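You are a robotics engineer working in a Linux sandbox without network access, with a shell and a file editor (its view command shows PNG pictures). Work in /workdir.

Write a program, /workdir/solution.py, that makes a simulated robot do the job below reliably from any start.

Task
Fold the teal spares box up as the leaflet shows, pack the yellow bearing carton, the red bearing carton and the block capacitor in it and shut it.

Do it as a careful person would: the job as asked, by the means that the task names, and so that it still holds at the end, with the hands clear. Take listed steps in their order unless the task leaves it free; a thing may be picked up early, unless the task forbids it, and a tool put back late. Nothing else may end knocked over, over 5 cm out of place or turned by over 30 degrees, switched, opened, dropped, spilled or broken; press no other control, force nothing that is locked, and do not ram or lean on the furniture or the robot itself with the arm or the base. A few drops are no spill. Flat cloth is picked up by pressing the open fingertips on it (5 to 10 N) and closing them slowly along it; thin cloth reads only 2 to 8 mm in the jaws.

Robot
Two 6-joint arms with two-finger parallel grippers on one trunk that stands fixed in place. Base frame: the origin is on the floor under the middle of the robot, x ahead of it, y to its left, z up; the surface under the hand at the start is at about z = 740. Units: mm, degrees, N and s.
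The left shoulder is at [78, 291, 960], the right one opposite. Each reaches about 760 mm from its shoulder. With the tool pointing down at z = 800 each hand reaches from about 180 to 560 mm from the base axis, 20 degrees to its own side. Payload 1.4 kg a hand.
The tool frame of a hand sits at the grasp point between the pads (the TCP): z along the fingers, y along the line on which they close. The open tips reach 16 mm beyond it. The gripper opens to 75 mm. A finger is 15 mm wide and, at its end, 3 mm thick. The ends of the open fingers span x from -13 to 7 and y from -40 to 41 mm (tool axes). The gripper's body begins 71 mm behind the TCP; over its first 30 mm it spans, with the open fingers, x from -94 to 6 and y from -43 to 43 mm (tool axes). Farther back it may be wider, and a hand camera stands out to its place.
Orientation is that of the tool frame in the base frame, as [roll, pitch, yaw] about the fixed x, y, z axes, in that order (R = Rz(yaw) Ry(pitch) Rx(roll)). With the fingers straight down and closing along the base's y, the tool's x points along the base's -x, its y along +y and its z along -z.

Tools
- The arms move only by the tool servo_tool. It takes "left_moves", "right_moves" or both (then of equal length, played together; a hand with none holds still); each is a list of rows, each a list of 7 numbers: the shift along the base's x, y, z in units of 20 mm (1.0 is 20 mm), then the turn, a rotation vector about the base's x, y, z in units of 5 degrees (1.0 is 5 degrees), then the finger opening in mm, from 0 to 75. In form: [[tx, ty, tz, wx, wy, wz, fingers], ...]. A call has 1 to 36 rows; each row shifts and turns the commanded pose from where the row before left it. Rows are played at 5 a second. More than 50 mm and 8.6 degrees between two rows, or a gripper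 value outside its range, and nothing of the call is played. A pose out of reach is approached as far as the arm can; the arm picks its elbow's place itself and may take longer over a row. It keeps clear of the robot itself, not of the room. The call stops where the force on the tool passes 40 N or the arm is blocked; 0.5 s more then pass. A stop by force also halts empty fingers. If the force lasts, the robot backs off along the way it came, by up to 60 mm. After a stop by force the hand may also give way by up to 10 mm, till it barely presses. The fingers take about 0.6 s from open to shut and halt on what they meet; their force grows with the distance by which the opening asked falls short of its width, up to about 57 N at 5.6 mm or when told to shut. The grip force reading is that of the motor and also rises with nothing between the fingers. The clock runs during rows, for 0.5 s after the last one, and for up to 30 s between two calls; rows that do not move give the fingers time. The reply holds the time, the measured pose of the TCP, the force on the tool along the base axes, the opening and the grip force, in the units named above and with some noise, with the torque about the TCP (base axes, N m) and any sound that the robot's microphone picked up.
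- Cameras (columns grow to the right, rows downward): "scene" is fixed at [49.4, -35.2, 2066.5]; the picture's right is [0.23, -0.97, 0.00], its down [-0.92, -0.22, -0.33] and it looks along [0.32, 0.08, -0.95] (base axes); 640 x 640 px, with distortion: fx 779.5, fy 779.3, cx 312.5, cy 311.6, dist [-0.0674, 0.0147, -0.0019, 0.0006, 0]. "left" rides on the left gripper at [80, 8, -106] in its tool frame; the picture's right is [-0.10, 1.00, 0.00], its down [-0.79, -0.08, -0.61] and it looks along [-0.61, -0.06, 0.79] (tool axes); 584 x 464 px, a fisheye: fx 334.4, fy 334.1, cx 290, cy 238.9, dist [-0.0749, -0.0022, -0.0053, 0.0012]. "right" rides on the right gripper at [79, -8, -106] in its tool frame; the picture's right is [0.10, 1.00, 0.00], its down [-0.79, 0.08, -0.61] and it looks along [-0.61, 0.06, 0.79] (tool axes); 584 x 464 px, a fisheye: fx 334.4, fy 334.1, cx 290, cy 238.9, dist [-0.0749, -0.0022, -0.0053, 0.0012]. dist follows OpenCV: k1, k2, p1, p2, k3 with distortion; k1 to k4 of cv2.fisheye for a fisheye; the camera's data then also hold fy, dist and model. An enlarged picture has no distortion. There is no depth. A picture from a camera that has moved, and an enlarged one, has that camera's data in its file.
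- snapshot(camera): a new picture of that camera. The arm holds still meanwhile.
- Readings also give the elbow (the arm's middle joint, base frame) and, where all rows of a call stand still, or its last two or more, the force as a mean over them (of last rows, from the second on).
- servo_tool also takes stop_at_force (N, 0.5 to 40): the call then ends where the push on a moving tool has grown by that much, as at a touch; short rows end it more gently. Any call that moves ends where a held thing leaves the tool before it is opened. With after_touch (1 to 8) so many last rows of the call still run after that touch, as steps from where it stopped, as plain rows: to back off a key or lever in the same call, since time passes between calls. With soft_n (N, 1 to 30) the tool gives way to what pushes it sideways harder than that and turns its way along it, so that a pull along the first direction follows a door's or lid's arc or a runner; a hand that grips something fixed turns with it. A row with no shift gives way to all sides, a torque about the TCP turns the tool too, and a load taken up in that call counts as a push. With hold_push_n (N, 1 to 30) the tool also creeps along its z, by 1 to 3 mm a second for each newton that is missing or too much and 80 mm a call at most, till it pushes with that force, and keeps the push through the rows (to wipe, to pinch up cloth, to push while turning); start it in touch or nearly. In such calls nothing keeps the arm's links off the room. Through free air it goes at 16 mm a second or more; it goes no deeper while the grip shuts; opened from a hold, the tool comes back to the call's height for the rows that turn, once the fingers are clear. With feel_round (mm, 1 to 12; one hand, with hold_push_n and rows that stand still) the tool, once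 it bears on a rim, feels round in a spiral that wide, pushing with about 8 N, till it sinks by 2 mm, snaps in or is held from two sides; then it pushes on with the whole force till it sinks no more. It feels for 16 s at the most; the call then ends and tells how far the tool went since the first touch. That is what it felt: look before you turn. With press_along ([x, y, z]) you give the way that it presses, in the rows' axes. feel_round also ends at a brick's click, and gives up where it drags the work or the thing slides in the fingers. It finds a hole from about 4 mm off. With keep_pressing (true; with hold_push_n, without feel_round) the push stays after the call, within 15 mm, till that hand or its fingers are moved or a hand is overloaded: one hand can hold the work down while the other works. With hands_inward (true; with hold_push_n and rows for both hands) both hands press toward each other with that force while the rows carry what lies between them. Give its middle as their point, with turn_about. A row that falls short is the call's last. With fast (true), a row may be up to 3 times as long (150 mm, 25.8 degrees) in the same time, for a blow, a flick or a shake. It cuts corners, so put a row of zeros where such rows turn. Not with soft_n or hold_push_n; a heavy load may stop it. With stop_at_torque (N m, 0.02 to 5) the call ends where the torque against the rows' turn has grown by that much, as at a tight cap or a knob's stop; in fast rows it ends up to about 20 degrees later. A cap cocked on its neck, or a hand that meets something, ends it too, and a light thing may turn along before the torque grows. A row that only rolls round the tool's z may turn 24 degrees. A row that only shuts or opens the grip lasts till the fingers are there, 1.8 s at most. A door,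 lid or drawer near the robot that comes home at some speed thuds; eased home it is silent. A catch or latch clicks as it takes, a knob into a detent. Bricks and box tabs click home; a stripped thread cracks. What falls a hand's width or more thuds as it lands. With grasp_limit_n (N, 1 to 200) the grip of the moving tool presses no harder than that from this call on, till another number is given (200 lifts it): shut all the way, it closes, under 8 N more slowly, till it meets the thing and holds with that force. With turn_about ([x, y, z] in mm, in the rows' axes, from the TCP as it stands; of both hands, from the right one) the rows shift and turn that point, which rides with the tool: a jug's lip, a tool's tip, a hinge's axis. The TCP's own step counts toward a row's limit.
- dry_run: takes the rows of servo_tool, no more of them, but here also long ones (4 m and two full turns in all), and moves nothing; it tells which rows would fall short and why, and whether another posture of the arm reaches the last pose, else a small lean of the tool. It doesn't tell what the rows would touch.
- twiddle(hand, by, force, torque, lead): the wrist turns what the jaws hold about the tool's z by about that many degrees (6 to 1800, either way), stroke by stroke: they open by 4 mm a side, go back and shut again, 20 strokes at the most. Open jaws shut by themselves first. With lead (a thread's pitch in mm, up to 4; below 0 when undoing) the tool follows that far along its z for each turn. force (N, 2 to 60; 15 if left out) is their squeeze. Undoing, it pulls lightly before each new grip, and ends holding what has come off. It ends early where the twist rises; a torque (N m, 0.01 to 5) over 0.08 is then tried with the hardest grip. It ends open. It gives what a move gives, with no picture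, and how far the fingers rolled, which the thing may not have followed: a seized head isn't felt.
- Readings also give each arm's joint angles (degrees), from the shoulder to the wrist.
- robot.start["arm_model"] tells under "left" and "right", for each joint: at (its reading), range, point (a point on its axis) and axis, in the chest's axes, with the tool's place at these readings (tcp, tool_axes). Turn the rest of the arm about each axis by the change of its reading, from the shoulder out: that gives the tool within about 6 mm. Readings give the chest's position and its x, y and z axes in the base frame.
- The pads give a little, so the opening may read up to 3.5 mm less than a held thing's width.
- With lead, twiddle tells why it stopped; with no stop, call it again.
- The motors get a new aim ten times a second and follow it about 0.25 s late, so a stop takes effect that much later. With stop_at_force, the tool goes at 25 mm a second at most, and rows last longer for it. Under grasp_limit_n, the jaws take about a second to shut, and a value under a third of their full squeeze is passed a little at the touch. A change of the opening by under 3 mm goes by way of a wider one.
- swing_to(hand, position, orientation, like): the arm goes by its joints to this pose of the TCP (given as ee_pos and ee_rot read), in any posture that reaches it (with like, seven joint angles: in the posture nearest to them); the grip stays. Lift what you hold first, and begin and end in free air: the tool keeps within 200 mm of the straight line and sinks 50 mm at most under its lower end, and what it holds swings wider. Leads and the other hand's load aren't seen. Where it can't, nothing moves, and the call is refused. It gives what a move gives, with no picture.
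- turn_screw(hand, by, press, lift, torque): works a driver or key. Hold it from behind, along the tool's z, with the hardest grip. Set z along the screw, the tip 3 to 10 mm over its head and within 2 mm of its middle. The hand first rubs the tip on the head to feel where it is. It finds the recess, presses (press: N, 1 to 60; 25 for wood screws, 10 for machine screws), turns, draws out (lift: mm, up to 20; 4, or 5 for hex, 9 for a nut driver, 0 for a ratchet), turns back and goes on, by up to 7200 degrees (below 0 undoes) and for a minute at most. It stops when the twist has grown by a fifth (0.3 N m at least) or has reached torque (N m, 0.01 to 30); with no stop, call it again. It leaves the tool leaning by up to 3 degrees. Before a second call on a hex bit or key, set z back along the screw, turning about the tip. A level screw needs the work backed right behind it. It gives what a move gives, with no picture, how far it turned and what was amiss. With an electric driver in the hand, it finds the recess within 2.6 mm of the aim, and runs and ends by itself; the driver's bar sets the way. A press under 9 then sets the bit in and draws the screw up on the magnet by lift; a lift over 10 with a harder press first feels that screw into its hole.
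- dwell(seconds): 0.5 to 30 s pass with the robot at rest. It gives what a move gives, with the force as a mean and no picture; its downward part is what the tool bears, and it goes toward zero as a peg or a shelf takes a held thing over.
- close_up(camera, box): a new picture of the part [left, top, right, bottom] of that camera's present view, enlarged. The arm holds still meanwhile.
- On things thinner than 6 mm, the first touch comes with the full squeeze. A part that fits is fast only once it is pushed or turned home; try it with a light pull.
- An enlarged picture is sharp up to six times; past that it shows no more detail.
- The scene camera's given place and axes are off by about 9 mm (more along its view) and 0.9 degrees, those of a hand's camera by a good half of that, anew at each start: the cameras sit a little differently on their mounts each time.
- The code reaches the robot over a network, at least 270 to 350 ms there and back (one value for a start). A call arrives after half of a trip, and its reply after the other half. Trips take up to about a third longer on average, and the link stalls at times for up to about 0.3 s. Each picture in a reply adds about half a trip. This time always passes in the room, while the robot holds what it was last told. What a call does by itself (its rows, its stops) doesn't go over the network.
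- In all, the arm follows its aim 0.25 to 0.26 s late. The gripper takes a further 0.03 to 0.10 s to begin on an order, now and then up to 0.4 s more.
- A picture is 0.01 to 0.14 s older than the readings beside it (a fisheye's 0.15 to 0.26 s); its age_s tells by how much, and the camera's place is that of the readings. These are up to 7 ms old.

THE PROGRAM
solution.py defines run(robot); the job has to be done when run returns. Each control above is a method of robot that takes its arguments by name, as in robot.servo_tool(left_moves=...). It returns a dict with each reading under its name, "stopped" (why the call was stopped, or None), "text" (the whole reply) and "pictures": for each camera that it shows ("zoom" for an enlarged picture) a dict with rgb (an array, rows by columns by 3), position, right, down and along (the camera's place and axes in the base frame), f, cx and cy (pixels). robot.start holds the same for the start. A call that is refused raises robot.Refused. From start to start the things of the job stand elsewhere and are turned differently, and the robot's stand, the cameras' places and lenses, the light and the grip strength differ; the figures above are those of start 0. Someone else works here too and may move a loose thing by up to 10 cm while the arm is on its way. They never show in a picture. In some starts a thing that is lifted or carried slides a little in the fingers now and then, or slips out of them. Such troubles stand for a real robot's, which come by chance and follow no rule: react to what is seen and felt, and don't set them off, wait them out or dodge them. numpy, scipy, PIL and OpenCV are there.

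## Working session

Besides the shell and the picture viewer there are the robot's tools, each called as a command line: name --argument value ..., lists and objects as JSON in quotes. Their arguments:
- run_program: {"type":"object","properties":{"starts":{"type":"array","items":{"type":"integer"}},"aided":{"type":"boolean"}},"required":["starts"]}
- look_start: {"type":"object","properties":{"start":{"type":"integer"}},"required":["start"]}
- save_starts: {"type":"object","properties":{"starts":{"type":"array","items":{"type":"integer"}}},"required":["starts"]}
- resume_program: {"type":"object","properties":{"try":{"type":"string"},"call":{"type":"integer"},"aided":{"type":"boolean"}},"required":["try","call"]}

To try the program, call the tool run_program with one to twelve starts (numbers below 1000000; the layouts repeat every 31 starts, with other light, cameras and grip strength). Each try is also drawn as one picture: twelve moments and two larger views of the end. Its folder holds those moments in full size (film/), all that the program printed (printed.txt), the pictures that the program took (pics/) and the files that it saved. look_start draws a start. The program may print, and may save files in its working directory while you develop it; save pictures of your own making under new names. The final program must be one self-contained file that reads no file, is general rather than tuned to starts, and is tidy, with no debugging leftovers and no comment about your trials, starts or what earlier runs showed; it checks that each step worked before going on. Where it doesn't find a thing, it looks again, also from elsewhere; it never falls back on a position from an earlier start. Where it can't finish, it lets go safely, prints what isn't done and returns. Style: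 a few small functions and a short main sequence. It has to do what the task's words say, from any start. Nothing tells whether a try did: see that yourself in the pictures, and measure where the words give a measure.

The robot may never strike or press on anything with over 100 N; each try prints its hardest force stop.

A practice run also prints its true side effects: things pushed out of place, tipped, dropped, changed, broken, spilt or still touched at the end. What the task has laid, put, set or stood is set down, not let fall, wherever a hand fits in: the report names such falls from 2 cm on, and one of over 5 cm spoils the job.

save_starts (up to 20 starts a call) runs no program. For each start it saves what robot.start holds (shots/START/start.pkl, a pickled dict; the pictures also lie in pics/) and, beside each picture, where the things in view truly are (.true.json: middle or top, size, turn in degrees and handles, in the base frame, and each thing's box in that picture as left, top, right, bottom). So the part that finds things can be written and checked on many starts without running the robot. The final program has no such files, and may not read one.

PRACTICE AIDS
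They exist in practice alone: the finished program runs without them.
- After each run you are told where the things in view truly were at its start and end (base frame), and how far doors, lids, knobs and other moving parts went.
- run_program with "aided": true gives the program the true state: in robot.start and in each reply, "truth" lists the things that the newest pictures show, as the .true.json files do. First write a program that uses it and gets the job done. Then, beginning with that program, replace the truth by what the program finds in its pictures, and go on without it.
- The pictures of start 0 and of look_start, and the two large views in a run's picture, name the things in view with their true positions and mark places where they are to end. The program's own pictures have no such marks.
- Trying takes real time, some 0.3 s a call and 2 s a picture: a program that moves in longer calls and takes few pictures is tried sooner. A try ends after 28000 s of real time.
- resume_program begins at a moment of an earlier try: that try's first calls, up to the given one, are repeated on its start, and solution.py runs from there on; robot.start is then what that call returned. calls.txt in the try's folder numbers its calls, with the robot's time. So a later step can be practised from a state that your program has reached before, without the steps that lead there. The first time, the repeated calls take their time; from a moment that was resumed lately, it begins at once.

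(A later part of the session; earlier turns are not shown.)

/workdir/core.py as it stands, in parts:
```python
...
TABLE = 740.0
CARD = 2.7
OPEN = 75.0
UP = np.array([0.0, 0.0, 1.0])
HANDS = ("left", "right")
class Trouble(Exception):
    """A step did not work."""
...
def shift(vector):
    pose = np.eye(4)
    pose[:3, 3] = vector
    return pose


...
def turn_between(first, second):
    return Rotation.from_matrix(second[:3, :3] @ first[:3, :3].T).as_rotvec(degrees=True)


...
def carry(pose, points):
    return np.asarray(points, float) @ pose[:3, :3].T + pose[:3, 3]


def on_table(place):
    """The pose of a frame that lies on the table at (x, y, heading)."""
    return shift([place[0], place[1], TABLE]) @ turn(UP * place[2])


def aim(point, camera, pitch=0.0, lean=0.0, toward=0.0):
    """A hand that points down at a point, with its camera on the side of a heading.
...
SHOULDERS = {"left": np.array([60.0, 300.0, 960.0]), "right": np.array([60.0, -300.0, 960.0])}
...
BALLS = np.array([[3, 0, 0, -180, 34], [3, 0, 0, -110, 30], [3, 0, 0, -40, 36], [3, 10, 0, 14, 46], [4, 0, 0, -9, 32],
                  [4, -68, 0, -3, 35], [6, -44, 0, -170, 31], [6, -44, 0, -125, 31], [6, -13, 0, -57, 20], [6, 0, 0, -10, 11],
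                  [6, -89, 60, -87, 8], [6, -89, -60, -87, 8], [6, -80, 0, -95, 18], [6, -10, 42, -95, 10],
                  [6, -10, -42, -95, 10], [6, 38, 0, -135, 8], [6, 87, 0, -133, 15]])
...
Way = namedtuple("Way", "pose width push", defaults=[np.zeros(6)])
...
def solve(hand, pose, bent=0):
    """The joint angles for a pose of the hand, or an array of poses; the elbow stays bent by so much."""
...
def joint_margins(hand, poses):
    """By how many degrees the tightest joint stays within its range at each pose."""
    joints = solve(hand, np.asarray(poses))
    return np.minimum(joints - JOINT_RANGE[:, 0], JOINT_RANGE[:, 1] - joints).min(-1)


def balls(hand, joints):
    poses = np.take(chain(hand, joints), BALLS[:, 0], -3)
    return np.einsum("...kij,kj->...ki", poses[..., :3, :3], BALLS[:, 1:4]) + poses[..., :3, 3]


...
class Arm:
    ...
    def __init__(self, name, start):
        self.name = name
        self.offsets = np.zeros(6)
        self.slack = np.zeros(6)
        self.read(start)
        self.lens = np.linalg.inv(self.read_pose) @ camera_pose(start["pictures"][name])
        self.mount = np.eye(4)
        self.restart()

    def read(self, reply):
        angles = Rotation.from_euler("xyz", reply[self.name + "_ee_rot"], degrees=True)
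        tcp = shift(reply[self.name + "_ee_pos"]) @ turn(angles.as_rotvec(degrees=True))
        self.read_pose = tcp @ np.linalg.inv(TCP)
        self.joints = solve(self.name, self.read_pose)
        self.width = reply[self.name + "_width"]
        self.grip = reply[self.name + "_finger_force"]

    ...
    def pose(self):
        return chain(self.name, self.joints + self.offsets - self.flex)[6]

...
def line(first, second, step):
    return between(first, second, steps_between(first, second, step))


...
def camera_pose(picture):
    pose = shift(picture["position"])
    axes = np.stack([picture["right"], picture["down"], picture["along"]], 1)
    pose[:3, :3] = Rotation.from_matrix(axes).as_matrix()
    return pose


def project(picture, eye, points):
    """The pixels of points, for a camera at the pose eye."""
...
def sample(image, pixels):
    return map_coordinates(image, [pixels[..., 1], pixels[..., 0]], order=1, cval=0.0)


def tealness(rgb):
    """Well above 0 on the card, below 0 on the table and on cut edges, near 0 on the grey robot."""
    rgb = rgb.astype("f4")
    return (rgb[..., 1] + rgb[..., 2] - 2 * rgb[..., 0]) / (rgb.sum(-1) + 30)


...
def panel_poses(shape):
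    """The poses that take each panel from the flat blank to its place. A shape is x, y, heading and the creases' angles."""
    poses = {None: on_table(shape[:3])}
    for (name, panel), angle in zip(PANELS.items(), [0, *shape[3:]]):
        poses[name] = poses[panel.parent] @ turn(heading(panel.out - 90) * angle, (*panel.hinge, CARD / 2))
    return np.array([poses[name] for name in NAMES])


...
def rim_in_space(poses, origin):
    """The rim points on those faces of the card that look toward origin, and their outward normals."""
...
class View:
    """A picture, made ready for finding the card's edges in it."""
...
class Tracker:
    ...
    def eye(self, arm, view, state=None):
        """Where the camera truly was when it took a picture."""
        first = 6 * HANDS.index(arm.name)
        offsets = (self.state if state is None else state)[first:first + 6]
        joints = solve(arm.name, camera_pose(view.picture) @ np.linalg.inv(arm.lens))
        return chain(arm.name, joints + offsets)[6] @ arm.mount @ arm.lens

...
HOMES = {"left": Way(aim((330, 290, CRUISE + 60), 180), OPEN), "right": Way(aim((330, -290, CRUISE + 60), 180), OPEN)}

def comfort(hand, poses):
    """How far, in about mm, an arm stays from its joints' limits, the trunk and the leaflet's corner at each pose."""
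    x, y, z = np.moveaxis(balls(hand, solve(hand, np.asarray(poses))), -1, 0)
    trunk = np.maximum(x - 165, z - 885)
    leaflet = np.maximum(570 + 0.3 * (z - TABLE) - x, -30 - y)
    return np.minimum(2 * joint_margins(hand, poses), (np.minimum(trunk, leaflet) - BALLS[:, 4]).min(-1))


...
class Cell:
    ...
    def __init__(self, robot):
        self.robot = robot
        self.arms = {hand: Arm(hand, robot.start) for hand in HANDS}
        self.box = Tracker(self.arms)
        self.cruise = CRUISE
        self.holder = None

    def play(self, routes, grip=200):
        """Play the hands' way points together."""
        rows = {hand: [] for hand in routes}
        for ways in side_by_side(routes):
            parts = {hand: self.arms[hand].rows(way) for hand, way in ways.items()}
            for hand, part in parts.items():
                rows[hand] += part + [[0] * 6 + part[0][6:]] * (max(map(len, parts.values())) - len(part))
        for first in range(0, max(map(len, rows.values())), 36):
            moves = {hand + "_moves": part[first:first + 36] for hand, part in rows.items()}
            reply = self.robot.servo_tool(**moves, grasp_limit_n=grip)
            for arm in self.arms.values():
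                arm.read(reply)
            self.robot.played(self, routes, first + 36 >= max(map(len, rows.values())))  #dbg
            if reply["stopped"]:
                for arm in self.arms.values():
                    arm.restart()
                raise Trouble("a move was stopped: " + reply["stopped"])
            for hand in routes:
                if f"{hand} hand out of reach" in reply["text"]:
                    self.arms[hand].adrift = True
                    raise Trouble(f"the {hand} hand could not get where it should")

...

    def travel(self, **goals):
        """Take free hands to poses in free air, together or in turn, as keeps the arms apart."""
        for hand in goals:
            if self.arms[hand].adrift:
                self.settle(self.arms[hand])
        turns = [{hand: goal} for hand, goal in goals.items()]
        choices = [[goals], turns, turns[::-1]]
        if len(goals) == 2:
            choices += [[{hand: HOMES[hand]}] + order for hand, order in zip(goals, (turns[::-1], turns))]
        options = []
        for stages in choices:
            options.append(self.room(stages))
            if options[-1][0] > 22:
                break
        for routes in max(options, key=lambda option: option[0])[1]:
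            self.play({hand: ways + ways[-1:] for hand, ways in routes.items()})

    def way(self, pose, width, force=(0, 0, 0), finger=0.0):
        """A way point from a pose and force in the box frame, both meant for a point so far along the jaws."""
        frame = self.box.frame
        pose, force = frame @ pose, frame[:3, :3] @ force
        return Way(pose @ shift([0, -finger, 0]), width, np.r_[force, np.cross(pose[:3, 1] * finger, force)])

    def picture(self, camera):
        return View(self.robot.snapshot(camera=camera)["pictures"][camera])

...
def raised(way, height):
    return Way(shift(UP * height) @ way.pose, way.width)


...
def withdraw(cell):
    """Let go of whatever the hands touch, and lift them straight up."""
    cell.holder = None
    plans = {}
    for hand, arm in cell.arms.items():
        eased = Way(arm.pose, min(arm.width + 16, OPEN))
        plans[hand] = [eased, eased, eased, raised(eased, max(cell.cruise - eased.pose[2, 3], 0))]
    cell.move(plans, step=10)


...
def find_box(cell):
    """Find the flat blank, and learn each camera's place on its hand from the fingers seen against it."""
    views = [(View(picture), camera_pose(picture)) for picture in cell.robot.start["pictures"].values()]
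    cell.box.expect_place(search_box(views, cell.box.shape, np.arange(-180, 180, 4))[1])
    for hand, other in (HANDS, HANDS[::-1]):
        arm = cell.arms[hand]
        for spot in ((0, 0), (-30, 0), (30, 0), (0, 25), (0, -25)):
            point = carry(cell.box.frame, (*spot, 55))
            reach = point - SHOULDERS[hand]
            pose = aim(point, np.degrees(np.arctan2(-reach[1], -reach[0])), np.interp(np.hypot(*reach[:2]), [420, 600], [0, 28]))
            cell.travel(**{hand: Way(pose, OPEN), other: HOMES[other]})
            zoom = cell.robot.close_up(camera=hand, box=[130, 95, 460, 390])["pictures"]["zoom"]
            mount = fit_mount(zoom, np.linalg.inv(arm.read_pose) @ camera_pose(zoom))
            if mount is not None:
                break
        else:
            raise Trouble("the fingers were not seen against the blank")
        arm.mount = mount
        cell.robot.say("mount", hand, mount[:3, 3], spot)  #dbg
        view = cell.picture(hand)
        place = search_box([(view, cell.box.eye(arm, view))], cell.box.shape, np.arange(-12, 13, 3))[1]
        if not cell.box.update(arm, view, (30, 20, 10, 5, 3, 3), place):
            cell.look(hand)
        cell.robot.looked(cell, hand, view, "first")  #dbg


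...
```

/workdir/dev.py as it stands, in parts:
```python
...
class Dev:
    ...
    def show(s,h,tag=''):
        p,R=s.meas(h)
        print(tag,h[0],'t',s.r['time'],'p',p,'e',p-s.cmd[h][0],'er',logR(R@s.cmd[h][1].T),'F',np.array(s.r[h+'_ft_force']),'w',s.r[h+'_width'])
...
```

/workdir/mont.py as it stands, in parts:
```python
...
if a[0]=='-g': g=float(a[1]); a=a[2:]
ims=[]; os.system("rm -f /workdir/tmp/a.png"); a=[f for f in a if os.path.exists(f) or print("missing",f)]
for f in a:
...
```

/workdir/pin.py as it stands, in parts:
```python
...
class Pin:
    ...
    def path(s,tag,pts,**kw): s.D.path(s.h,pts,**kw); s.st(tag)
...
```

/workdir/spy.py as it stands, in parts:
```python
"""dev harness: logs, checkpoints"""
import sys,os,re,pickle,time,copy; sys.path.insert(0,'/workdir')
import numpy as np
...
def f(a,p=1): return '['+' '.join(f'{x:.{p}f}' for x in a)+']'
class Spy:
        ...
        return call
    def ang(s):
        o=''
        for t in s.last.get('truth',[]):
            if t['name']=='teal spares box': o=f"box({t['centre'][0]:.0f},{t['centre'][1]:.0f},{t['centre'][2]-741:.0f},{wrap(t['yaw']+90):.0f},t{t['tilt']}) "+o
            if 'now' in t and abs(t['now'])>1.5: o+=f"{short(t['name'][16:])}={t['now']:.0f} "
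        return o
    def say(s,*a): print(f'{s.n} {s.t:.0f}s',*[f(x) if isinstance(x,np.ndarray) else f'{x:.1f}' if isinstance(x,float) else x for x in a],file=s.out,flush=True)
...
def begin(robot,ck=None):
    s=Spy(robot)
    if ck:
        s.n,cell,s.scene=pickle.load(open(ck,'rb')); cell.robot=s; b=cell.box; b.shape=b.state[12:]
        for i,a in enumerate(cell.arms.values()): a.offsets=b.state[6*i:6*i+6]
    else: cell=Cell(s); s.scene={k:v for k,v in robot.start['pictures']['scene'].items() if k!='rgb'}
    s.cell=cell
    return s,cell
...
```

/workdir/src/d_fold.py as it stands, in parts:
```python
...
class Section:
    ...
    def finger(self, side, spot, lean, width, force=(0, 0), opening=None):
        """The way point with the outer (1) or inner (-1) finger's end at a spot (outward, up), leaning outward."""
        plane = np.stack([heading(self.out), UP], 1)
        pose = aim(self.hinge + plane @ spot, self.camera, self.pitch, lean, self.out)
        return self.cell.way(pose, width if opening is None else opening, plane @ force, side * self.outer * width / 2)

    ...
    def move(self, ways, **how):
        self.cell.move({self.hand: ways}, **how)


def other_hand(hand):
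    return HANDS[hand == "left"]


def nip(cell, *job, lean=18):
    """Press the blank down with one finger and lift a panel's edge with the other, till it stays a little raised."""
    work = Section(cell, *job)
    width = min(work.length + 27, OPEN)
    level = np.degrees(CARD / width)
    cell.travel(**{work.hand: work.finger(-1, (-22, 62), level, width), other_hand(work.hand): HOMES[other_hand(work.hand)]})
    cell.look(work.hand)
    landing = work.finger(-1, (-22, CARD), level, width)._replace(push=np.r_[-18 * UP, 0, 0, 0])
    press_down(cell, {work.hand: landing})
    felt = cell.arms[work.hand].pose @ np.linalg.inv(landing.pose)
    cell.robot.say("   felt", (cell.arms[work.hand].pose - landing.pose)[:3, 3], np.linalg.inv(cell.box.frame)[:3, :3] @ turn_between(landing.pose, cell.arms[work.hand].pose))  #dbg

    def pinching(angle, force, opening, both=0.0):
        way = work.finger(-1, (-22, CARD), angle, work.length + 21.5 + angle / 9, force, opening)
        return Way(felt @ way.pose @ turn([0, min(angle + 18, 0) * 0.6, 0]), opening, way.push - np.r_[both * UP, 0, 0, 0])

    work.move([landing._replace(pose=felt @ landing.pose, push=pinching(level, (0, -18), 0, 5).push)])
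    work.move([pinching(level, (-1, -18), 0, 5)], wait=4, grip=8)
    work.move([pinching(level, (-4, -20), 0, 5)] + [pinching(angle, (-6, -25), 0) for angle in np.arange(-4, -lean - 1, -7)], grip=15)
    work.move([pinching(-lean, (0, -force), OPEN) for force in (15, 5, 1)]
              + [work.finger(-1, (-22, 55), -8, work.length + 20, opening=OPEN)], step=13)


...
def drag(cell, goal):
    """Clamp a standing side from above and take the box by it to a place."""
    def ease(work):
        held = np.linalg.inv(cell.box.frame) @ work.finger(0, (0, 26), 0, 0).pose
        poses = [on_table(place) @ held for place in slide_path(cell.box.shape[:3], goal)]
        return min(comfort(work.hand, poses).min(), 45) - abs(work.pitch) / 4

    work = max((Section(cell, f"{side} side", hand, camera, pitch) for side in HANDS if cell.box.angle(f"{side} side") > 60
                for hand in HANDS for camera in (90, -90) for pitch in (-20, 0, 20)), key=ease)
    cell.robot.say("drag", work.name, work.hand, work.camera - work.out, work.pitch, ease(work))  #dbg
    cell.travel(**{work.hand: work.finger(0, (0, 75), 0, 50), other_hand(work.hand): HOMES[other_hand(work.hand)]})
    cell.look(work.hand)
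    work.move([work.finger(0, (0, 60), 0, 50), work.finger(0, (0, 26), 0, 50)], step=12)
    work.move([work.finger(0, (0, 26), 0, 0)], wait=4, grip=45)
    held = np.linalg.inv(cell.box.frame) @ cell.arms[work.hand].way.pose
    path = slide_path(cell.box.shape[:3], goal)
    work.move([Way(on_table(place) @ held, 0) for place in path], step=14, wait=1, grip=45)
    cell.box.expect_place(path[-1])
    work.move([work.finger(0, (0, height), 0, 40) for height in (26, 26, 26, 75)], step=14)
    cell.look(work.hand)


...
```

```bash
cd /workdir; cat > tmp/or2.py <<'E'
import sys,pickle; sys.path.insert(0,'/workdir')
from core import *
S=2.9
X,Y=np.meshgrid(np.arange(900,20,-S),np.arange(600,-640,-S),indexing='ij'); P=np.stack([X,Y,0*X+740],-1)
ims=[]
for i in eval(sys.argv[1]):
    pic=pickle.load(open(f'/workdir/shots/{i}/start.pkl','rb'))['pictures']['scene']
    px=project(pic,camera_pose(pic),P).astype('f4'); im=cv2.remap(pic['rgb'][...,::-1].copy(),px[...,0],px[...,1],cv2.INTER_LINEAR)
    ov=im.copy()
    for x in range(100,900,100): cv2.line(ov,(0,int((900-x)/S)),(999,int((900-x)/S)),(0,255,255) if x==500 else (255,255,255),1)
    for y in range(-600,600,100): cv2.line(ov,(int((600-y)/S),0),(int((600-y)/S),999),(0,255,255) if y==0 else (255,255,255),1)
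    im=cv2.addWeighted(im,.7,ov,.3,0); cv2.putText(im,str(i),(4,20),0,.7,(0,0,255),2); ims.append(im)
c=int(sys.argv[2]); ims+=[0*ims[0]]*(-len(ims)%c)
cv2.imwrite('/workdir/tmp/a.png',np.vstack([np.hstack(ims[k:k+c]) for k in range(0,len(ims),c)]))
E
python3 tmp/or2.py "[3,8,19,28,7,0,20,18,25,9,4,21,23,29,15,14]" 4
```

```text
(no output)
```

View /workdir/tmp/a.png

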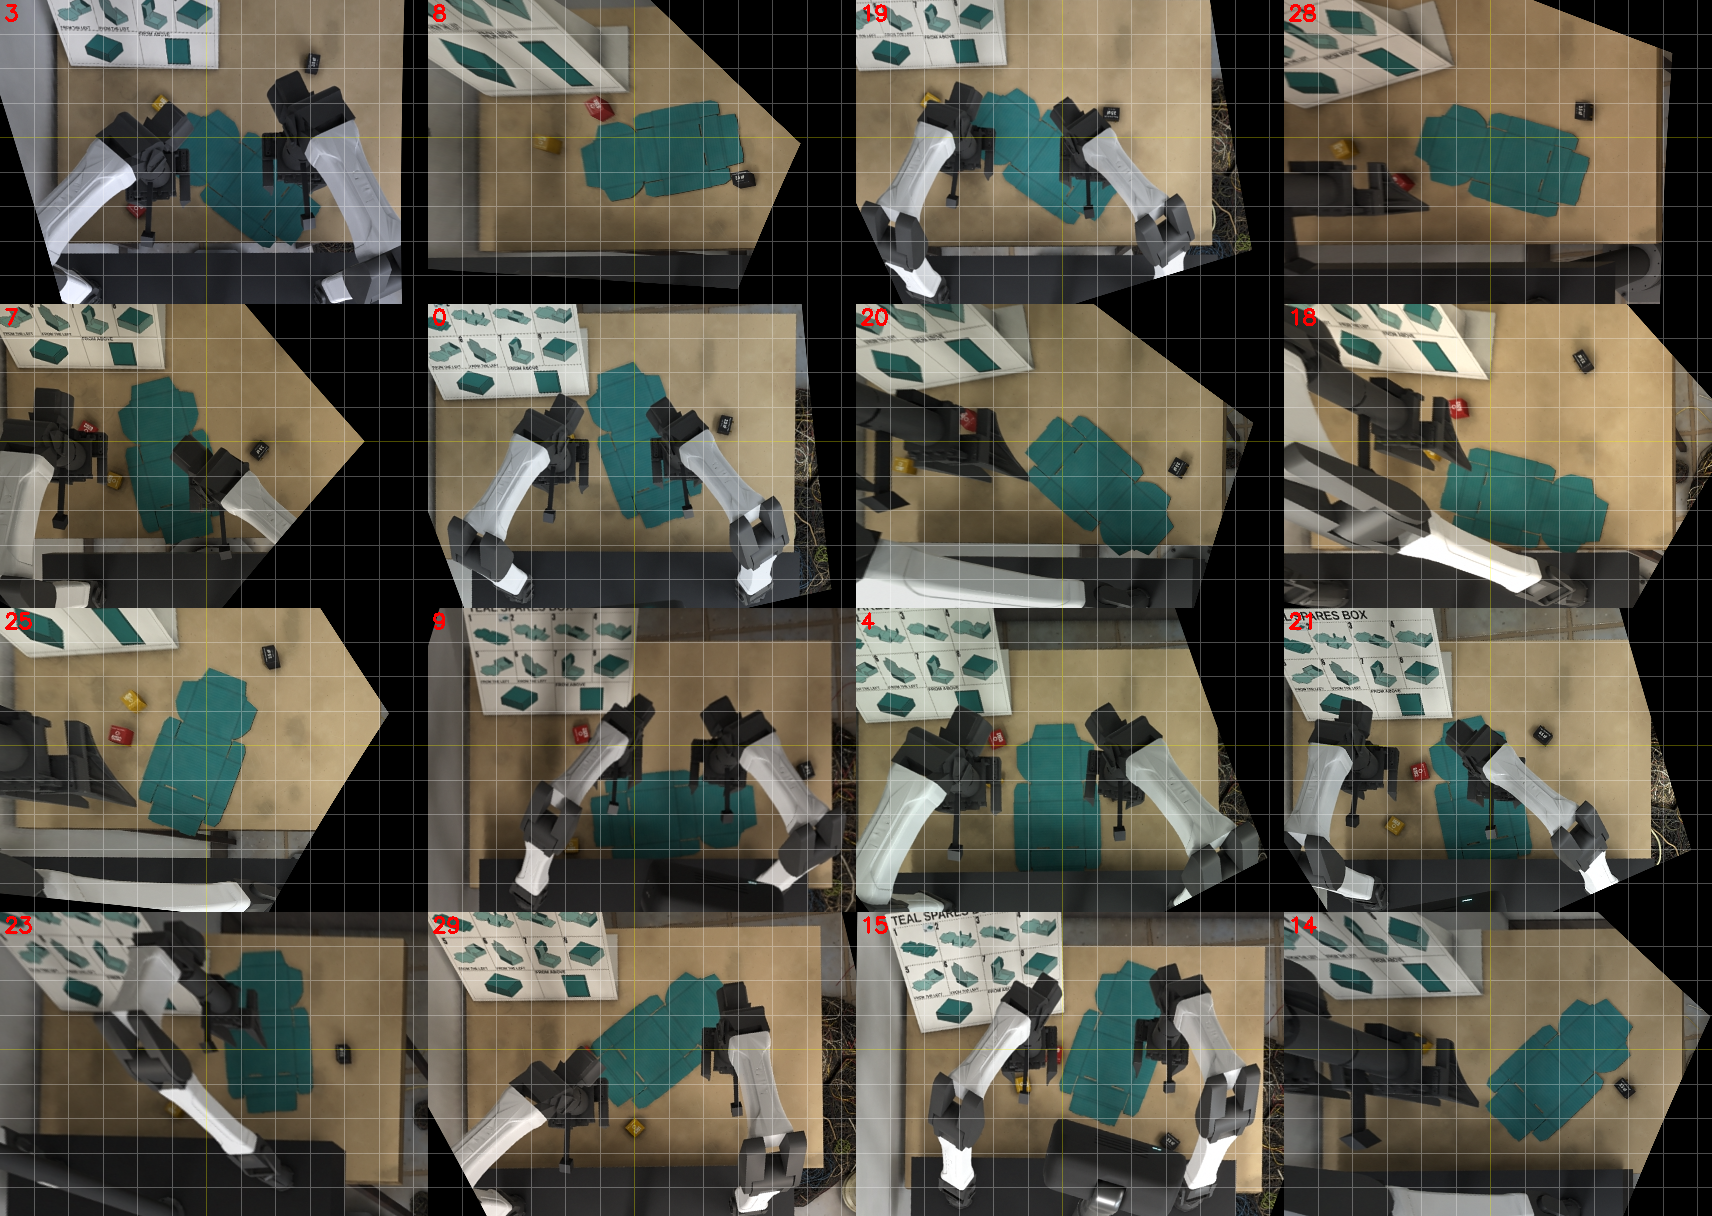

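```bash
cd /workdir; cat > tmp/it1.py <<'E'
import sys,pickle,json,glob; sys.path.insert(0,'/workdir')
from core import *
tiles={40:[],43:[],47:[]}
for i in range(31):
    st=pickle.load(open(f'/workdir/shots/{i}/start.pkl','rb'))
    for c in ('left','right'):
        j=json.load(open(glob.glob(f'/workdir/shots/{i}/pics/*{c}.true.json')[0])); j=j if isinstance(j,list) else j['things']
        rgb=st['pictures'][c]['rgb']; tab=np.median(rgb[tealness(rgb)<-0.08],0)
        for t in j:
            if 'box' in t['name']: continue
            b=[v for k,v in t.items() if 'box' in k][0]; cx,cy=(b[0]+b[2])//2,(b[1]+b[3])//2
            p=cv2.getRectSubPix(rgb,(80,80),(float(cx),float(cy))); tiles[int(t['size'][0])].append(np.clip(p/tab*[170,145,105],0,255).astype('u1')[...,::-1])
rows=[]
for k,v in tiles.items():
    v=(v+[0*v[0]]*40)[:36]; rows+=[np.hstack(v[:18]),np.hstack(v[18:])]
cv2.imwrite('/workdir/tmp/a.png',np.vstack(rows))
E
python3 tmp/it1.py
```

```text
Traceback (most recent call last):
  File "/workdir/tmp/it1.py", line 11, in <module>
    b=[v for k,v in t.items() if 'box' in k][0]; cx,cy=(b[0]+b[2])//2,(b[1]+b[3])//2
      ~~~~~~~~~~~~~~~~~~~~~~~~~~~~~~~~~~~~~~^^^
IndexError: list index out of range
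```

View /workdir/tmp/a.png

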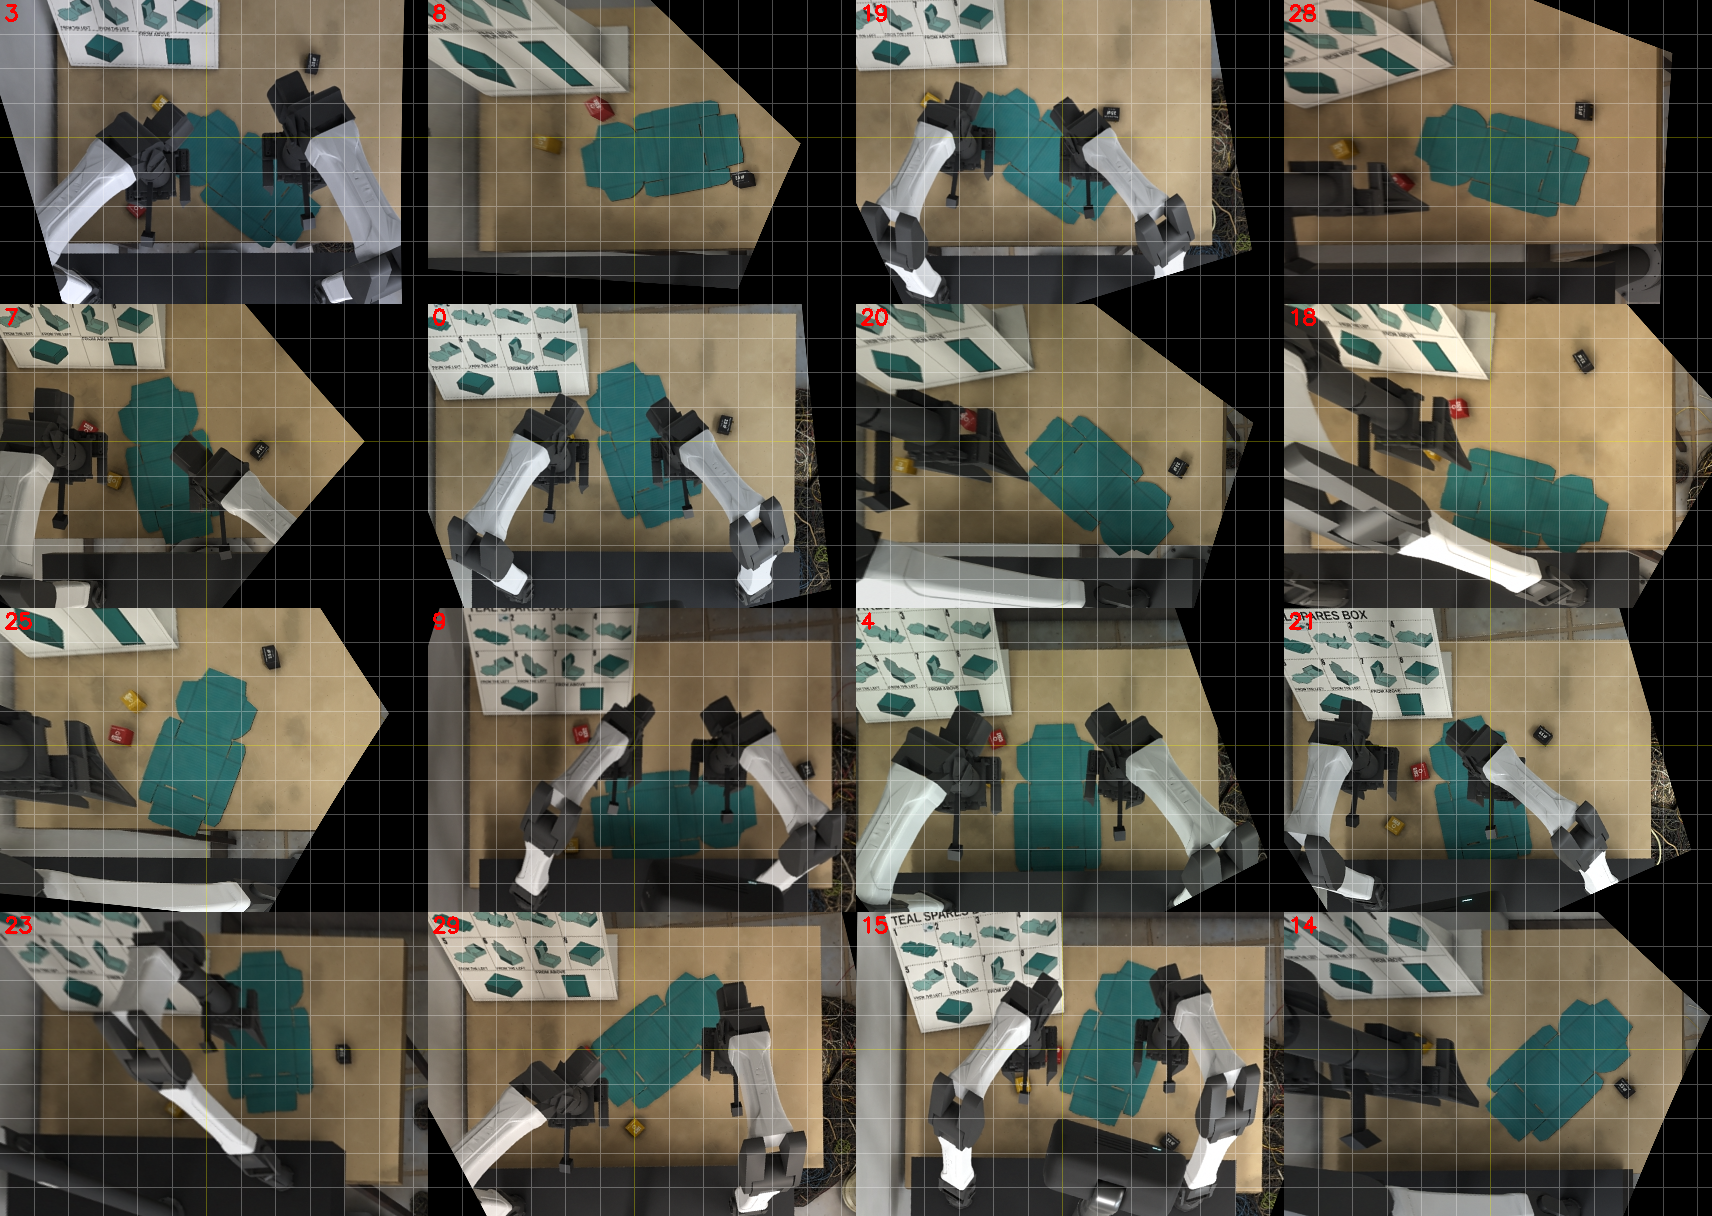

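```bash
cd /workdir; sed -i "s/b=\[v for k,v in t.items() if 'box' in k\]\[0\]/b=[v for k,v in t.items() if isinstance(v,list) and len(v)==4][0]/" tmp/it1.py; python3 tmp/it1.py && echo ok; python3 -c "
import json,glob
j=json.load(open(glob.glob('shots/0/pics/*right.true.json')[0])); j=j if isinstance(j,list) else j['things']
print([t for t in j if 'capac' in t['name']])"
```

```text
[{'name': 'block capacitor', 'centre': [535.0, -254.0, 750.0], 'size': [47.0, 40.0, 20.0], 'yaw': 168.0, 'tilt': 0, 'foot_top_z': [740.0, 760.0], 'box': [142, 233, 169, 261]}]Traceback (most recent call last):
  File "/workdir/tmp/it1.py", line 11, in <module>
    b=[v for k,v in t.items() if isinstance(v,list) and len(v)==4][0]; cx,cy=(b[0]+b[2])//2,(b[1]+b[3])//2
      ~~~~~~~~~~~~~~~~~~~~~~~~~~~~~~~~~~~~~~~~~~~~~~~~~~~~~~~~~~~~^^^
IndexError: list index out of range
```

```bash
cd /workdir; sed -i "s/if 'box' in t\['name'\]: continue/if 'box' in t['name'] or 'box' not in t: continue/" tmp/it1.py; python3 tmp/it1.py && echo ok
```

```text
ok
```

View /workdir/tmp/a.png

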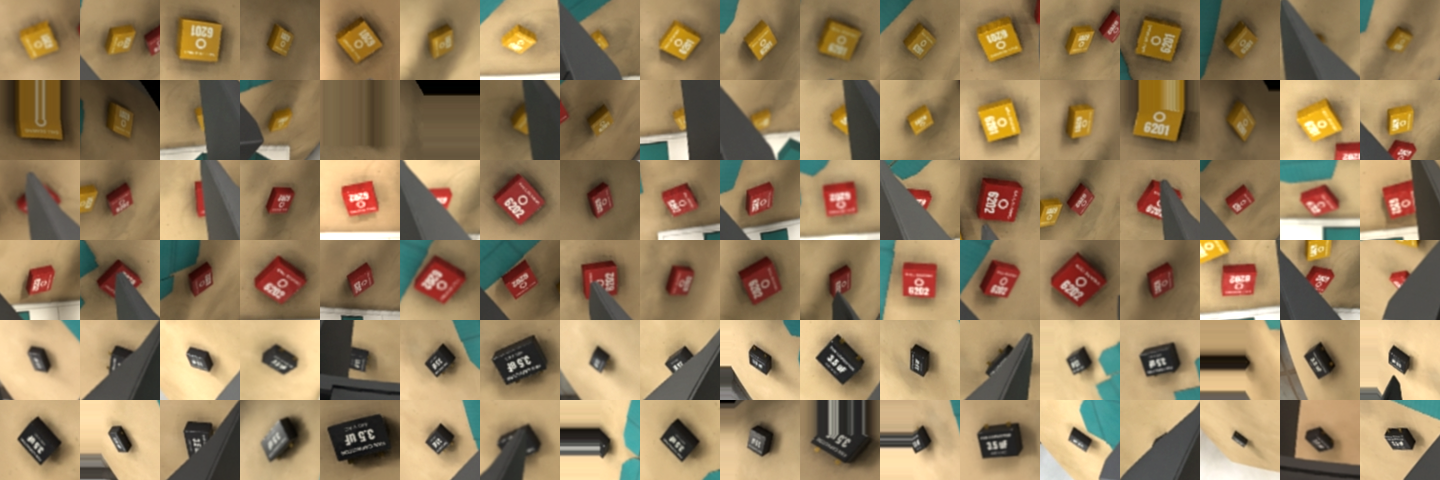

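```bash
cd /workdir; cat > src/e_items.py <<'E'


# ---------------------------------------------------------------- the things to pack

# A thing's size, its place on the box's floor and a test of its colour, given as shares of the table's.
Item = namedtuple("Item", "size slot colour")
ITEMS = {
    "yellow bearing carton": Item((40, 40, 17), (-17, -30), lambda r, g, b: (b < 0.58 * r) & (g > 0.72 * r) & (r > 0.3)),
    "red bearing carton": Item((43, 43, 17), (-17, 30), lambda r, g, b: (g < 0.62 * r) & (r > 0.25)),
    "block capacitor": Item((47, 40, 20), (37, 0), lambda r, g, b: (b > 1.2 * r) & (g < 1.75 * r) & (r < 0.42))}
CUBOID = np.array(list(np.ndindex(2, 2, 2))) - [0.5, 0.5, 0]
FINE = np.stack(np.meshgrid(np.arange(150, 850, 1.5), np.arange(-580, 580, 1.5), [TABLE], indexing="ij"), -1)[:, :, 0]
# Where the left hand looks round from: x, y, height, the camera's heading and the pitch. The right one mirrors it.
LOOKOUTS = [(330, 290, 190, 180, 0), (340, 290, 190, 180, -26), (340, 120, 190, 160, -15), (430, 200, 170, 160, 12),
            (370, 350, 190, 215, -10)]
PARKING = [(x, y) for x in range(300, 571, 30) for y in range(-390, 391, 30)]
ELBOW_ROOM = 62


def centroid(outline):
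    moments = cv2.moments(outline)
    return np.array([moments["m10"], moments["m01"]]) / moments["m00"]


def match_outline(blob, size, origin):
    """How well a block of a size, seen from origin, can cover a blob on the table's plane, and at what place."""
    def shadow(place):
        corners = carry(on_table(place), CUBOID * size) - origin
        return cv2.convexHull((origin + corners * (TABLE - origin[2]) / corners[:, 2:])[:, :2].astype("f4"))

    place, matches = np.r_[centroid(blob), 0], []
    for place[2] in range(0, 180, 3):
        place[:2] += centroid(blob) - centroid(shadow(place))
        common = cv2.intersectConvexConvex(blob, shadow(place))[0]
        matches.append((common / (cv2.contourArea(blob) + cv2.contourArea(shadow(place)) - common), *place))
    return max(matches)


def find_item(view, eye, item):
    """The best match (quality, x, y, heading) for a thing in a picture."""
    rgb = cv2.GaussianBlur(view.picture["rgb"].astype("f4"), (0, 0), 0.7)
    coloured = item.colour(*np.moveaxis(rgb / np.median(rgb[view.teal < -0.08], 0), -1, 0))
    pixels = project(view.picture, eye, FINE)
    mask = cv2.morphologyEx((sample(coloured * view.lit, pixels) > 0.5).astype("u1"), cv2.MORPH_CLOSE, np.ones((3, 3)))
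    backdrop = sample((np.abs(view.teal) > 0.07) & ~coloured, pixels)
    matches = [(0, 0, 0, 0)]
    for contour in cv2.findContours(mask, cv2.RETR_LIST, cv2.CHAIN_APPROX_SIMPLE)[0]:
        hull = cv2.convexHull(contour)
        if 400 < cv2.contourArea(hull) < 3000:
            inside = cv2.fillConvexPoly(np.zeros_like(mask), hull, 1)
            around = cv2.dilate(inside, np.ones((15, 15))) > cv2.dilate(inside, np.ones((5, 5)))
            if backdrop[around].mean() > 0.55 and mask[inside > 0].mean() > 0.55:
                matches.append(match_outline(FINE[hull[:, 0, 1], hull[:, 0, 0], :2].astype("f4"), item.size, eye[:3, 3]))
    return max(matches)


def spot_item(cell, name, hand):
    """Bring a thing's place up to date from a hand's camera; False if it does not show."""
    view = cell.picture(hand)
    quality, *place = find_item(view, cell.box.eye(cell.arms[hand], view), ITEMS[name])
    cell.robot.say("   spot", name, hand, 100 * quality, np.array(place), cell.robot.item(name))  #dbg
    if quality > 0.7:
        cell.items[name] = np.array(place)
    return quality > 0.7


def search_item(cell, name):
    """Look round for a thing with both hands, first on the side where it was last seen."""
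    on_right = cell.items.pop(name, (0, -("capacitor" in name)))[1] < 0
    for hand in HANDS[::-1] if on_right else HANDS:
        sign = 1 if hand == "left" else -1
        for x, y, height, camera, pitch in LOOKOUTS:
            cell.send(hand, Way(aim((x, sign * y, TABLE + height), sign * camera, pitch), OPEN))
            if spot_item(cell, name, hand):
                return
    raise Trouble(f"the {name} was not found")


def find_items(cell):
    views = [View(picture) for picture in cell.robot.start["pictures"].values()]
    for name, item in ITEMS.items():
        quality, *place = max(find_item(view, camera_pose(view.picture), item) for view in views)
        if quality > 0.72:
            cell.items[name] = np.array(place)
        else:
            search_item(cell, name)


def gripping(point, camera, pitch):
    return aim(np.add(point, UP * (3.5 + 6.3 * np.sin(np.radians(pitch)))), camera, pitch)


def viewpoint(grip):
    """The way point above a grip from which the camera sees what is to be gripped."""
    return Way(shift(UP * 62) @ grip @ shift([30, 0, 0]), OPEN)


def best_grip(cell, name, hand, pitch):
    """The merit and the pose of the best grip on a thing, for a hand at a pitch."""
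    x, y, angle = cell.items[name]
    rim = rim_in_space(panel_poses(cell.box.shape), UP)[0]
    obstacles = [(point[:2], 16) for point in rim if point[2] > TABLE + 10]
    obstacles += [(place[:2], 38) for other, place in cell.items.items() if other != name]
    options = []
    for quarter in range(4):
        grip = gripping((x, y, TABLE), angle + 90 * quarter, pitch)
        fingers = carry(grip, [(-4, 38, 0), (-4, -38, 0)])[:, :2]
        room = min((np.linalg.norm(fingers - point, axis=1).min() - size for point, size in obstacles), default=0)
        merit = min(comfort(hand, [grip, viewpoint(grip).pose], x + 45).min(), 36) + 2 * min(room, 0)
        options.append((merit + 8 * (quarter % 2) * (ITEMS[name].size[0] != ITEMS[name].size[1]), grip))
    return max(options, key=lambda option: option[0])


def pick(cell, name, hand, pitch):
    """Look at a thing from near by till it is where it was expected, then grip it."""
    for _ in range(4):
        before, grip = cell.items[name], best_grip(cell, name, hand, pitch)[1]
        cell.send(hand, viewpoint(grip))
        if not spot_item(cell, name, hand):
            search_item(cell, name)
        merit, seen = best_grip(cell, name, hand, pitch)
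        if merit < 0 and np.linalg.norm((cell.items[name] - before)[:2]) > 25:
            break
        if np.linalg.norm((seen - grip)[:3, 3]) < 18 and np.linalg.norm(turn_between(grip, seen)) < 25:
            way = Way(seen, OPEN)
            cell.move({hand: [raised(way, 50), raised(way, 26)]}, step=14)
            cell.move({hand: [way]}, wait=1)
            cell.move({hand: [way._replace(width=0)]}, wait=5, grip=30)
            if not ITEMS[name].size[1] - 7 < cell.arms[hand].width < ITEMS[name].size[0] + 3:
                break
            return
    raise Trouble(f"the {name} was not gripped")


def set_down(cell, name, hand, drop):
    """Carry the held thing to a pose of the hand, lower it till it rests, let go and see where it lies."""
    way, width = Way(drop, 0), cell.arms[hand].width
    cell.travel(**{hand: raised(way, cell.cruise - drop[2, 3])}, grip=30)
    cell.move({hand: [raised(way, 16)]}, step=12, grip=30)
    cell.move({hand: [way, way._replace(push=np.r_[-3 * UP, 0, 0, 0])]}, step=4, wait=2, grip=30)
    cell.items[name] = np.r_[drop[:2, 3], np.degrees(np.arctan2(drop[1, 1], drop[0, 1]))]
    way = way._replace(width=width + 13)
    cell.move({hand: [way, way, way, raised(way, 25), raised(way, 62)]}, step=12)
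    cell.send(hand, viewpoint(drop))
    if not spot_item(cell, name, hand):
        search_item(cell, name)


def move_item(cell, name, drops, pitches):
    """Take a thing to the best of some drops, each a merit, a point and the camera's heading by hand."""
    options = []
    for hand in HANDS:
        for pitch in pitches:
            poses = np.array([gripping(point, cameras[hand], pitch) for _, point, cameras in drops])
            merits = np.minimum(comfort(hand, poses), 24) + [merit for merit, _, _ in drops]
            merits += np.minimum(merits.max() * 0 + 3 * np.minimum(comfort(hand, poses) - 10, 0), 0)
            grip = best_grip(cell, name, hand, pitch)[0]
            options.append((merits.max() + grip + 3 * min(grip - 10, 0) - pitch / 6, grip, hand, pitch, poses[merits.argmax()]))
    merit, grip, hand, pitch, drop = max(options, key=lambda option: option[0])
    cell.robot.say("move", name, hand, pitch, merit, grip, drop[:3, 3])  #dbg
    pick(cell, name, hand, pitch)
    set_down(cell, name, hand, drop)


def parking_merit(cell, name, swept, point):
    """How free a point is of the blank's way and of the other things, and how well a hand reaches it."""
    room = min([np.linalg.norm(swept - point, axis=1).min()]
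               + [np.linalg.norm(place[:2] - point) - 25 for other, place in cell.items.items() if other != name])
    reach = min(np.linalg.norm(shoulder[:2] - point) for shoulder in SHOULDERS.values())
    return min(room - ELBOW_ROOM, (540 - reach) / 2, 20)


def park(cell, name, swept):
    """Put a thing where it is out of the way and in easy reach."""
    drops = []
    for point in PARKING:
        cameras = {hand: np.degrees(np.arctan2(*(shoulder[:2] - point)[::-1])) for hand, shoulder in SHOULDERS.items()}
        merit = 2 * parking_merit(cell, name, swept, point) - np.linalg.norm(cell.items[name][:2] - point) / 15
        drops.append((merit, (*point, TABLE), cameras))
    move_item(cell, name, drops, (0, 15, 30, 45))


def packed(cell, name):
    """Whether a thing lies in the box, clear of where the flap and the wings go."""
    corners = carry(np.linalg.inv(cell.box.frame) @ on_table(cell.items[name]), CUBOID * ITEMS[name].size)
    return -50 < corners[:, 0].min() and corners[:, 0].max() < 70 and np.abs(corners[:, 1]).max() < 68


def pack(cell, name):
    cameras = {"left": cell.box.shape[2] + 180, "right": cell.box.shape[2]}
    move_item(cell, name, [(0, carry(cell.box.frame, (*ITEMS[name].slot, CARD)), cameras)], (10, 22))
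E
python3 - <<'E'
p='src/e_items.py'; s=open(p).read()
s=s.replace('''            merits = np.minimum(comfort(hand, poses), 24) + [merit for merit, _, _ in drops]
            merits += np.minimum(merits.max() * 0 + 3 * np.minimum(comfort(hand, poses) - 10, 0), 0)
            grip = best_grip(cell, name, hand, pitch)[0]
            options.append((merits.max() + grip + 3 * min(grip - 10, 0) - pitch / 6, grip, hand, pitch, poses[merits.argmax()]))
    merit, grip, hand, pitch, drop = max(options, key=lambda option: option[0])
    cell.robot.say("move", name, hand, pitch, merit, grip, drop[:3, 3])  #dbg
''','''            merits = worth(comfort(hand, poses)) + [merit for merit, _, _ in drops]
            options.append((merits.max() + best_grip(cell, name, hand, pitch)[0] - pitch / 6, hand, pitch, poses[merits.argmax()]))
    merit, hand, pitch, drop = max(options, key=lambda option: option[0])
    cell.robot.say("move", name, hand, pitch, merit, drop[:3, 3])  #dbg
''')
s=s.replace("merit = min(comfort(hand, [grip, viewpoint(grip).pose], x + 45).min(), 36) + 2 * min(room, 0)","merit = worth(comfort(hand, [grip, viewpoint(grip).pose], x + 45).min()) + 2 * min(room, 0)")
s=s.replace('''def gripping(point''','''def worth(margin):
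    """What a margin of comfort counts: a lack of it much, plenty of it nothing more."""
    return np.minimum(np.minimum(8 * margin - 70, margin), 30)


def gripping(point''')
s=s.replace("if merit < 0 and np.linalg.norm","if merit < -50 and np.linalg.norm")
open(p,'w').write(s)
p='src/c_cell.py'; s=open(p).read()
s=s.replace('''def comfort(hand, poses):
    """How far, in about mm, an arm stays from its joints' limits, the trunk and the leaflet's corner at each pose."""
    x, y, z = np.moveaxis(balls(hand, solve(hand, np.asarray(poses))), -1, 0)
    trunk = np.maximum(x - 165, z - 885)
    leaflet = np.maximum(570 + 0.3 * (z - TABLE) - x, -30 - y)
    return np.minimum(2 * joint_margins(hand, poses), (np.minimum(trunk, leaflet) - BALLS[:, 4]).min(-1))
''','''def leaflet_gap(points, free=0.0):
    """How far points are from the corner of the table where the leaflet stands; up to x = free it is known not to."""
    return np.maximum(max(free, 570) + 0.3 * (points[..., 2] - TABLE) - points[..., 0], -30 - points[..., 1])


def comfort(hand, poses, free=0.0):
    """How far, in about mm, an arm stays from its joints' limits, the trunk, the wall and the leaflet at each pose."""
    points = balls(hand, solve(hand, np.asarray(poses)))
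    gaps = np.min([np.maximum(points[..., 0] - 165, points[..., 2] - 885), 550 - points[..., 1], leaflet_gap(points, free)], 0)
    return np.minimum(2 * joint_margins(hand, poses), (gaps - BALLS[:, 4]).min(-1))
''')
s=s.replace("        self.holder = None\n\n    def play","        self.holder = None\n        self.items = {}\n        self.clicks = 0\n\n    def play")
s=s.replace("            if reply[\"stopped\"]:","            self.clicks += reply[\"text\"].count(\"click\")\n            if reply[\"stopped\"]:")
s=s.replace("def travel(self, **goals):","def travel(self, grip=200, **goals):").replace("self.play({hand: ways + ways[-1:] for hand, ways in routes.items()})","self.play({hand: ways + ways[-1:] for hand, ways in routes.items()}, grip)")
s=s.replace('''    def way(self, pose''','''    def send(self, hand, goal):
        """Take one hand to a pose and the other out of its way."""
        self.travel(**{hand: goal, other_hand(hand): HOMES[other_hand(hand)]})

    def way(self, pose''')
s=s.replace('''def leaflet_gap(''','''def other_hand(hand):
    return HANDS[hand == "left"]


def leaflet_gap(''')
s=s.replace("for hand, other in (HANDS, HANDS[::-1]):\n        arm = cell.arms[hand]\n        for spot","for hand, arm in cell.arms.items():\n        for spot").replace("cell.travel(**{hand: Way(pose, OPEN), other: HOMES[other]})","cell.send(hand, Way(pose, OPEN))")
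open(p,'w').write(s)
p='src/d_fold.py'; s=open(p).read()
s=s.replace('''def other_hand(hand):
    return HANDS[hand == "left"]


''','')
s=s.replace("cell.travel(**{work.hand: work.finger(-1, (-22, 62), level, width), other_hand(work.hand): HOMES[other_hand(work.hand)]})","cell.send(work.hand, work.finger(-1, (-22, 62), level, width))")
s=s.replace("cell.travel(**{work.hand: work.finger(0, (0, 75), 0, 50), other_hand(work.hand): HOMES[other_hand(work.hand)]})","cell.send(work.hand, work.finger(0, (0, 75), 0, 50))")
open(p,'w').write(s)
p='spy.py'; s=open(p).read()
s=s.replace("    def ang(s):","    def item(s,name):\n        t=[t for t in s.truth.values() if list(t.get('size',[]))==list(ITEMS[name].size)]\n        return f(np.r_[t[0]['centre'],t[0]['yaw']%180,t[0]['tilt']],0) if t else '-'\n    def ang(s):")
s=s.replace("cell.robot=s; b=cell.box;","cell.robot=s; cell.__dict__.setdefault('items',{}); cell.__dict__.setdefault('clicks',0); b=cell.box;")
open(p,'w').write(s)
E
cat build.py; ./build.py; cat > tmp/it2.py <<'E'
import sys,pickle,json,glob,time; sys.path.insert(0,'/workdir')
from core import *
for i in range(31):
    st=pickle.load(open(f'/workdir/shots/{i}/start.pkl','rb')); T={}
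    for c in ('scene','left','right'):
        j=json.load(open(glob.glob(f'/workdir/shots/{i}/pics/*{c}.true.json')[0])); j=j if isinstance(j,list) else j['things']
        for t in j:
            if 'box' not in t['name']: T[int(t['size'][0])]=t
    o=''
    for n,it in ITEMS.items():
        t=T[it.size[0]]; o+=' |'
        for c in ('scene','left','right'):
            v=View(st['pictures'][c]); q,x,y,a=find_item(v,camera_pose(v.picture),it); d=np.hypot(x-t['centre'][0],y-t['centre'][1])
            o+=f" {q*100:.0f}:{d:.0f}{'!' if d>70 else ''}" if q>.5 else ' -'
    print(i,o)
E
time python3 tmp/it2.py
```

```text
#!/usr/bin/env python3
"""build.py dev -> core.py (with #dbg lines); build.py final -> solution.py without them"""
import glob,sys,re
t=''.join(open(f).read() for f in sorted(glob.glob('/workdir/src/?_*.py')))
if sys.argv[1:]==['final']:
    open('/workdir/solution.py','w').write(''.join(l for l in t.splitlines(True) if '#dbg' not in l))
open('/workdir/core.py','w').write(t)
0  | - 95:18 94:24 | - - 91:30 | 67:13 - -
1  | - 96:8 93:17 | - - 94:17 | 58:12 - -
2  | 78:43 93:3 93:41 | 73:35 95:7 - | 58:19 - 51:3
3  | 59:12 89:9 - | - 96:8 92:20 | 76:12 - -
4  | - 90:26 94:31 | 89:30 78:38 95:34 | 69:336! 56:20 70:3
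5  | 82:29 90:20 90:41 | 77:31 85:24 - | 64:25 - 63:851!
6  | - 96:4 87:69 | 93:22 94:1 95:76! | - 67:279! 69:12
7  | 85:25 94:7 93:24 | 57:33 - 92:25 | 66:26 51:312! -
8  | 61:49 - 74:41 | 73:38 79:29 - | 86:20 - 62:10
9  | 69:16 55:10 89:34 | 92:8 83:5 86:38 | - - -
10  | 85:21 - 85:66 | - 78:27 88:48 | 65:18 64:28 61:27
11  | - - - | - 94:13 83:31 | 60:263! - -
12  | - - 86:57 | - 96:29 89:41 | 66:23 - 82:18
13  | 94:15 - 73:49 | - 95:22 94:32 | 71:13 - -
14  | - - 90:34 | - 91:10 93:36 | 71:9 - 61:14
15  | - 94:6 93:13 | - 94:7 94:7 | 56:683! - -
16  | 89:18 73:23 96:24 | - 89:8 85:26 | - - 61:17
17  | - 97:3 96:20 | 60:9 95:5 77:21 | 63:206! - -
18  | - 92:12 93:25 | 88:16 - - | 60:18 - 69:431!
19  | 64:36 - 93:52 | - 94:5 94:41 | - - 64:20
20  | 73:15 90:6 73:73! | - - 96:61 | 69:5 - 61:21
21  | 90:8 94:9 90:54 | 95:8 94:15 95:51 | 63:6 - 57:49
22  | - 93:3 92:54 | 95:11 66:14 82:76! | - - 65:8
23  | - 95:21 95:13 | - 95:24 91:12 | - - 71:10
24  | 89:4 95:14 88:58 | - 97:10 89:37 | - - -
25  | 96:21 83:25 - | 95:21 86:18 54:70 | 69:16 - 84:603!
26  | - 73:27 75:49 | - 96:23 82:37 | 70:36 - -
27  | - 95:18 69:66 | - 95:20 75:45 | 64:28 - -
28  | 90:62 95:28 82:18 | 58:45 97:22 89:9 | 86:431! - -
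29  | 84:6 92:15 97:23 | - 93:9 82:35 | - - 61:8
30  | - 93:14 91:33 | 96:18 - 96:53 | 62:23 - 58:39
real	0m55.206s
user	0m49.806s
sys	0m5.755s
```

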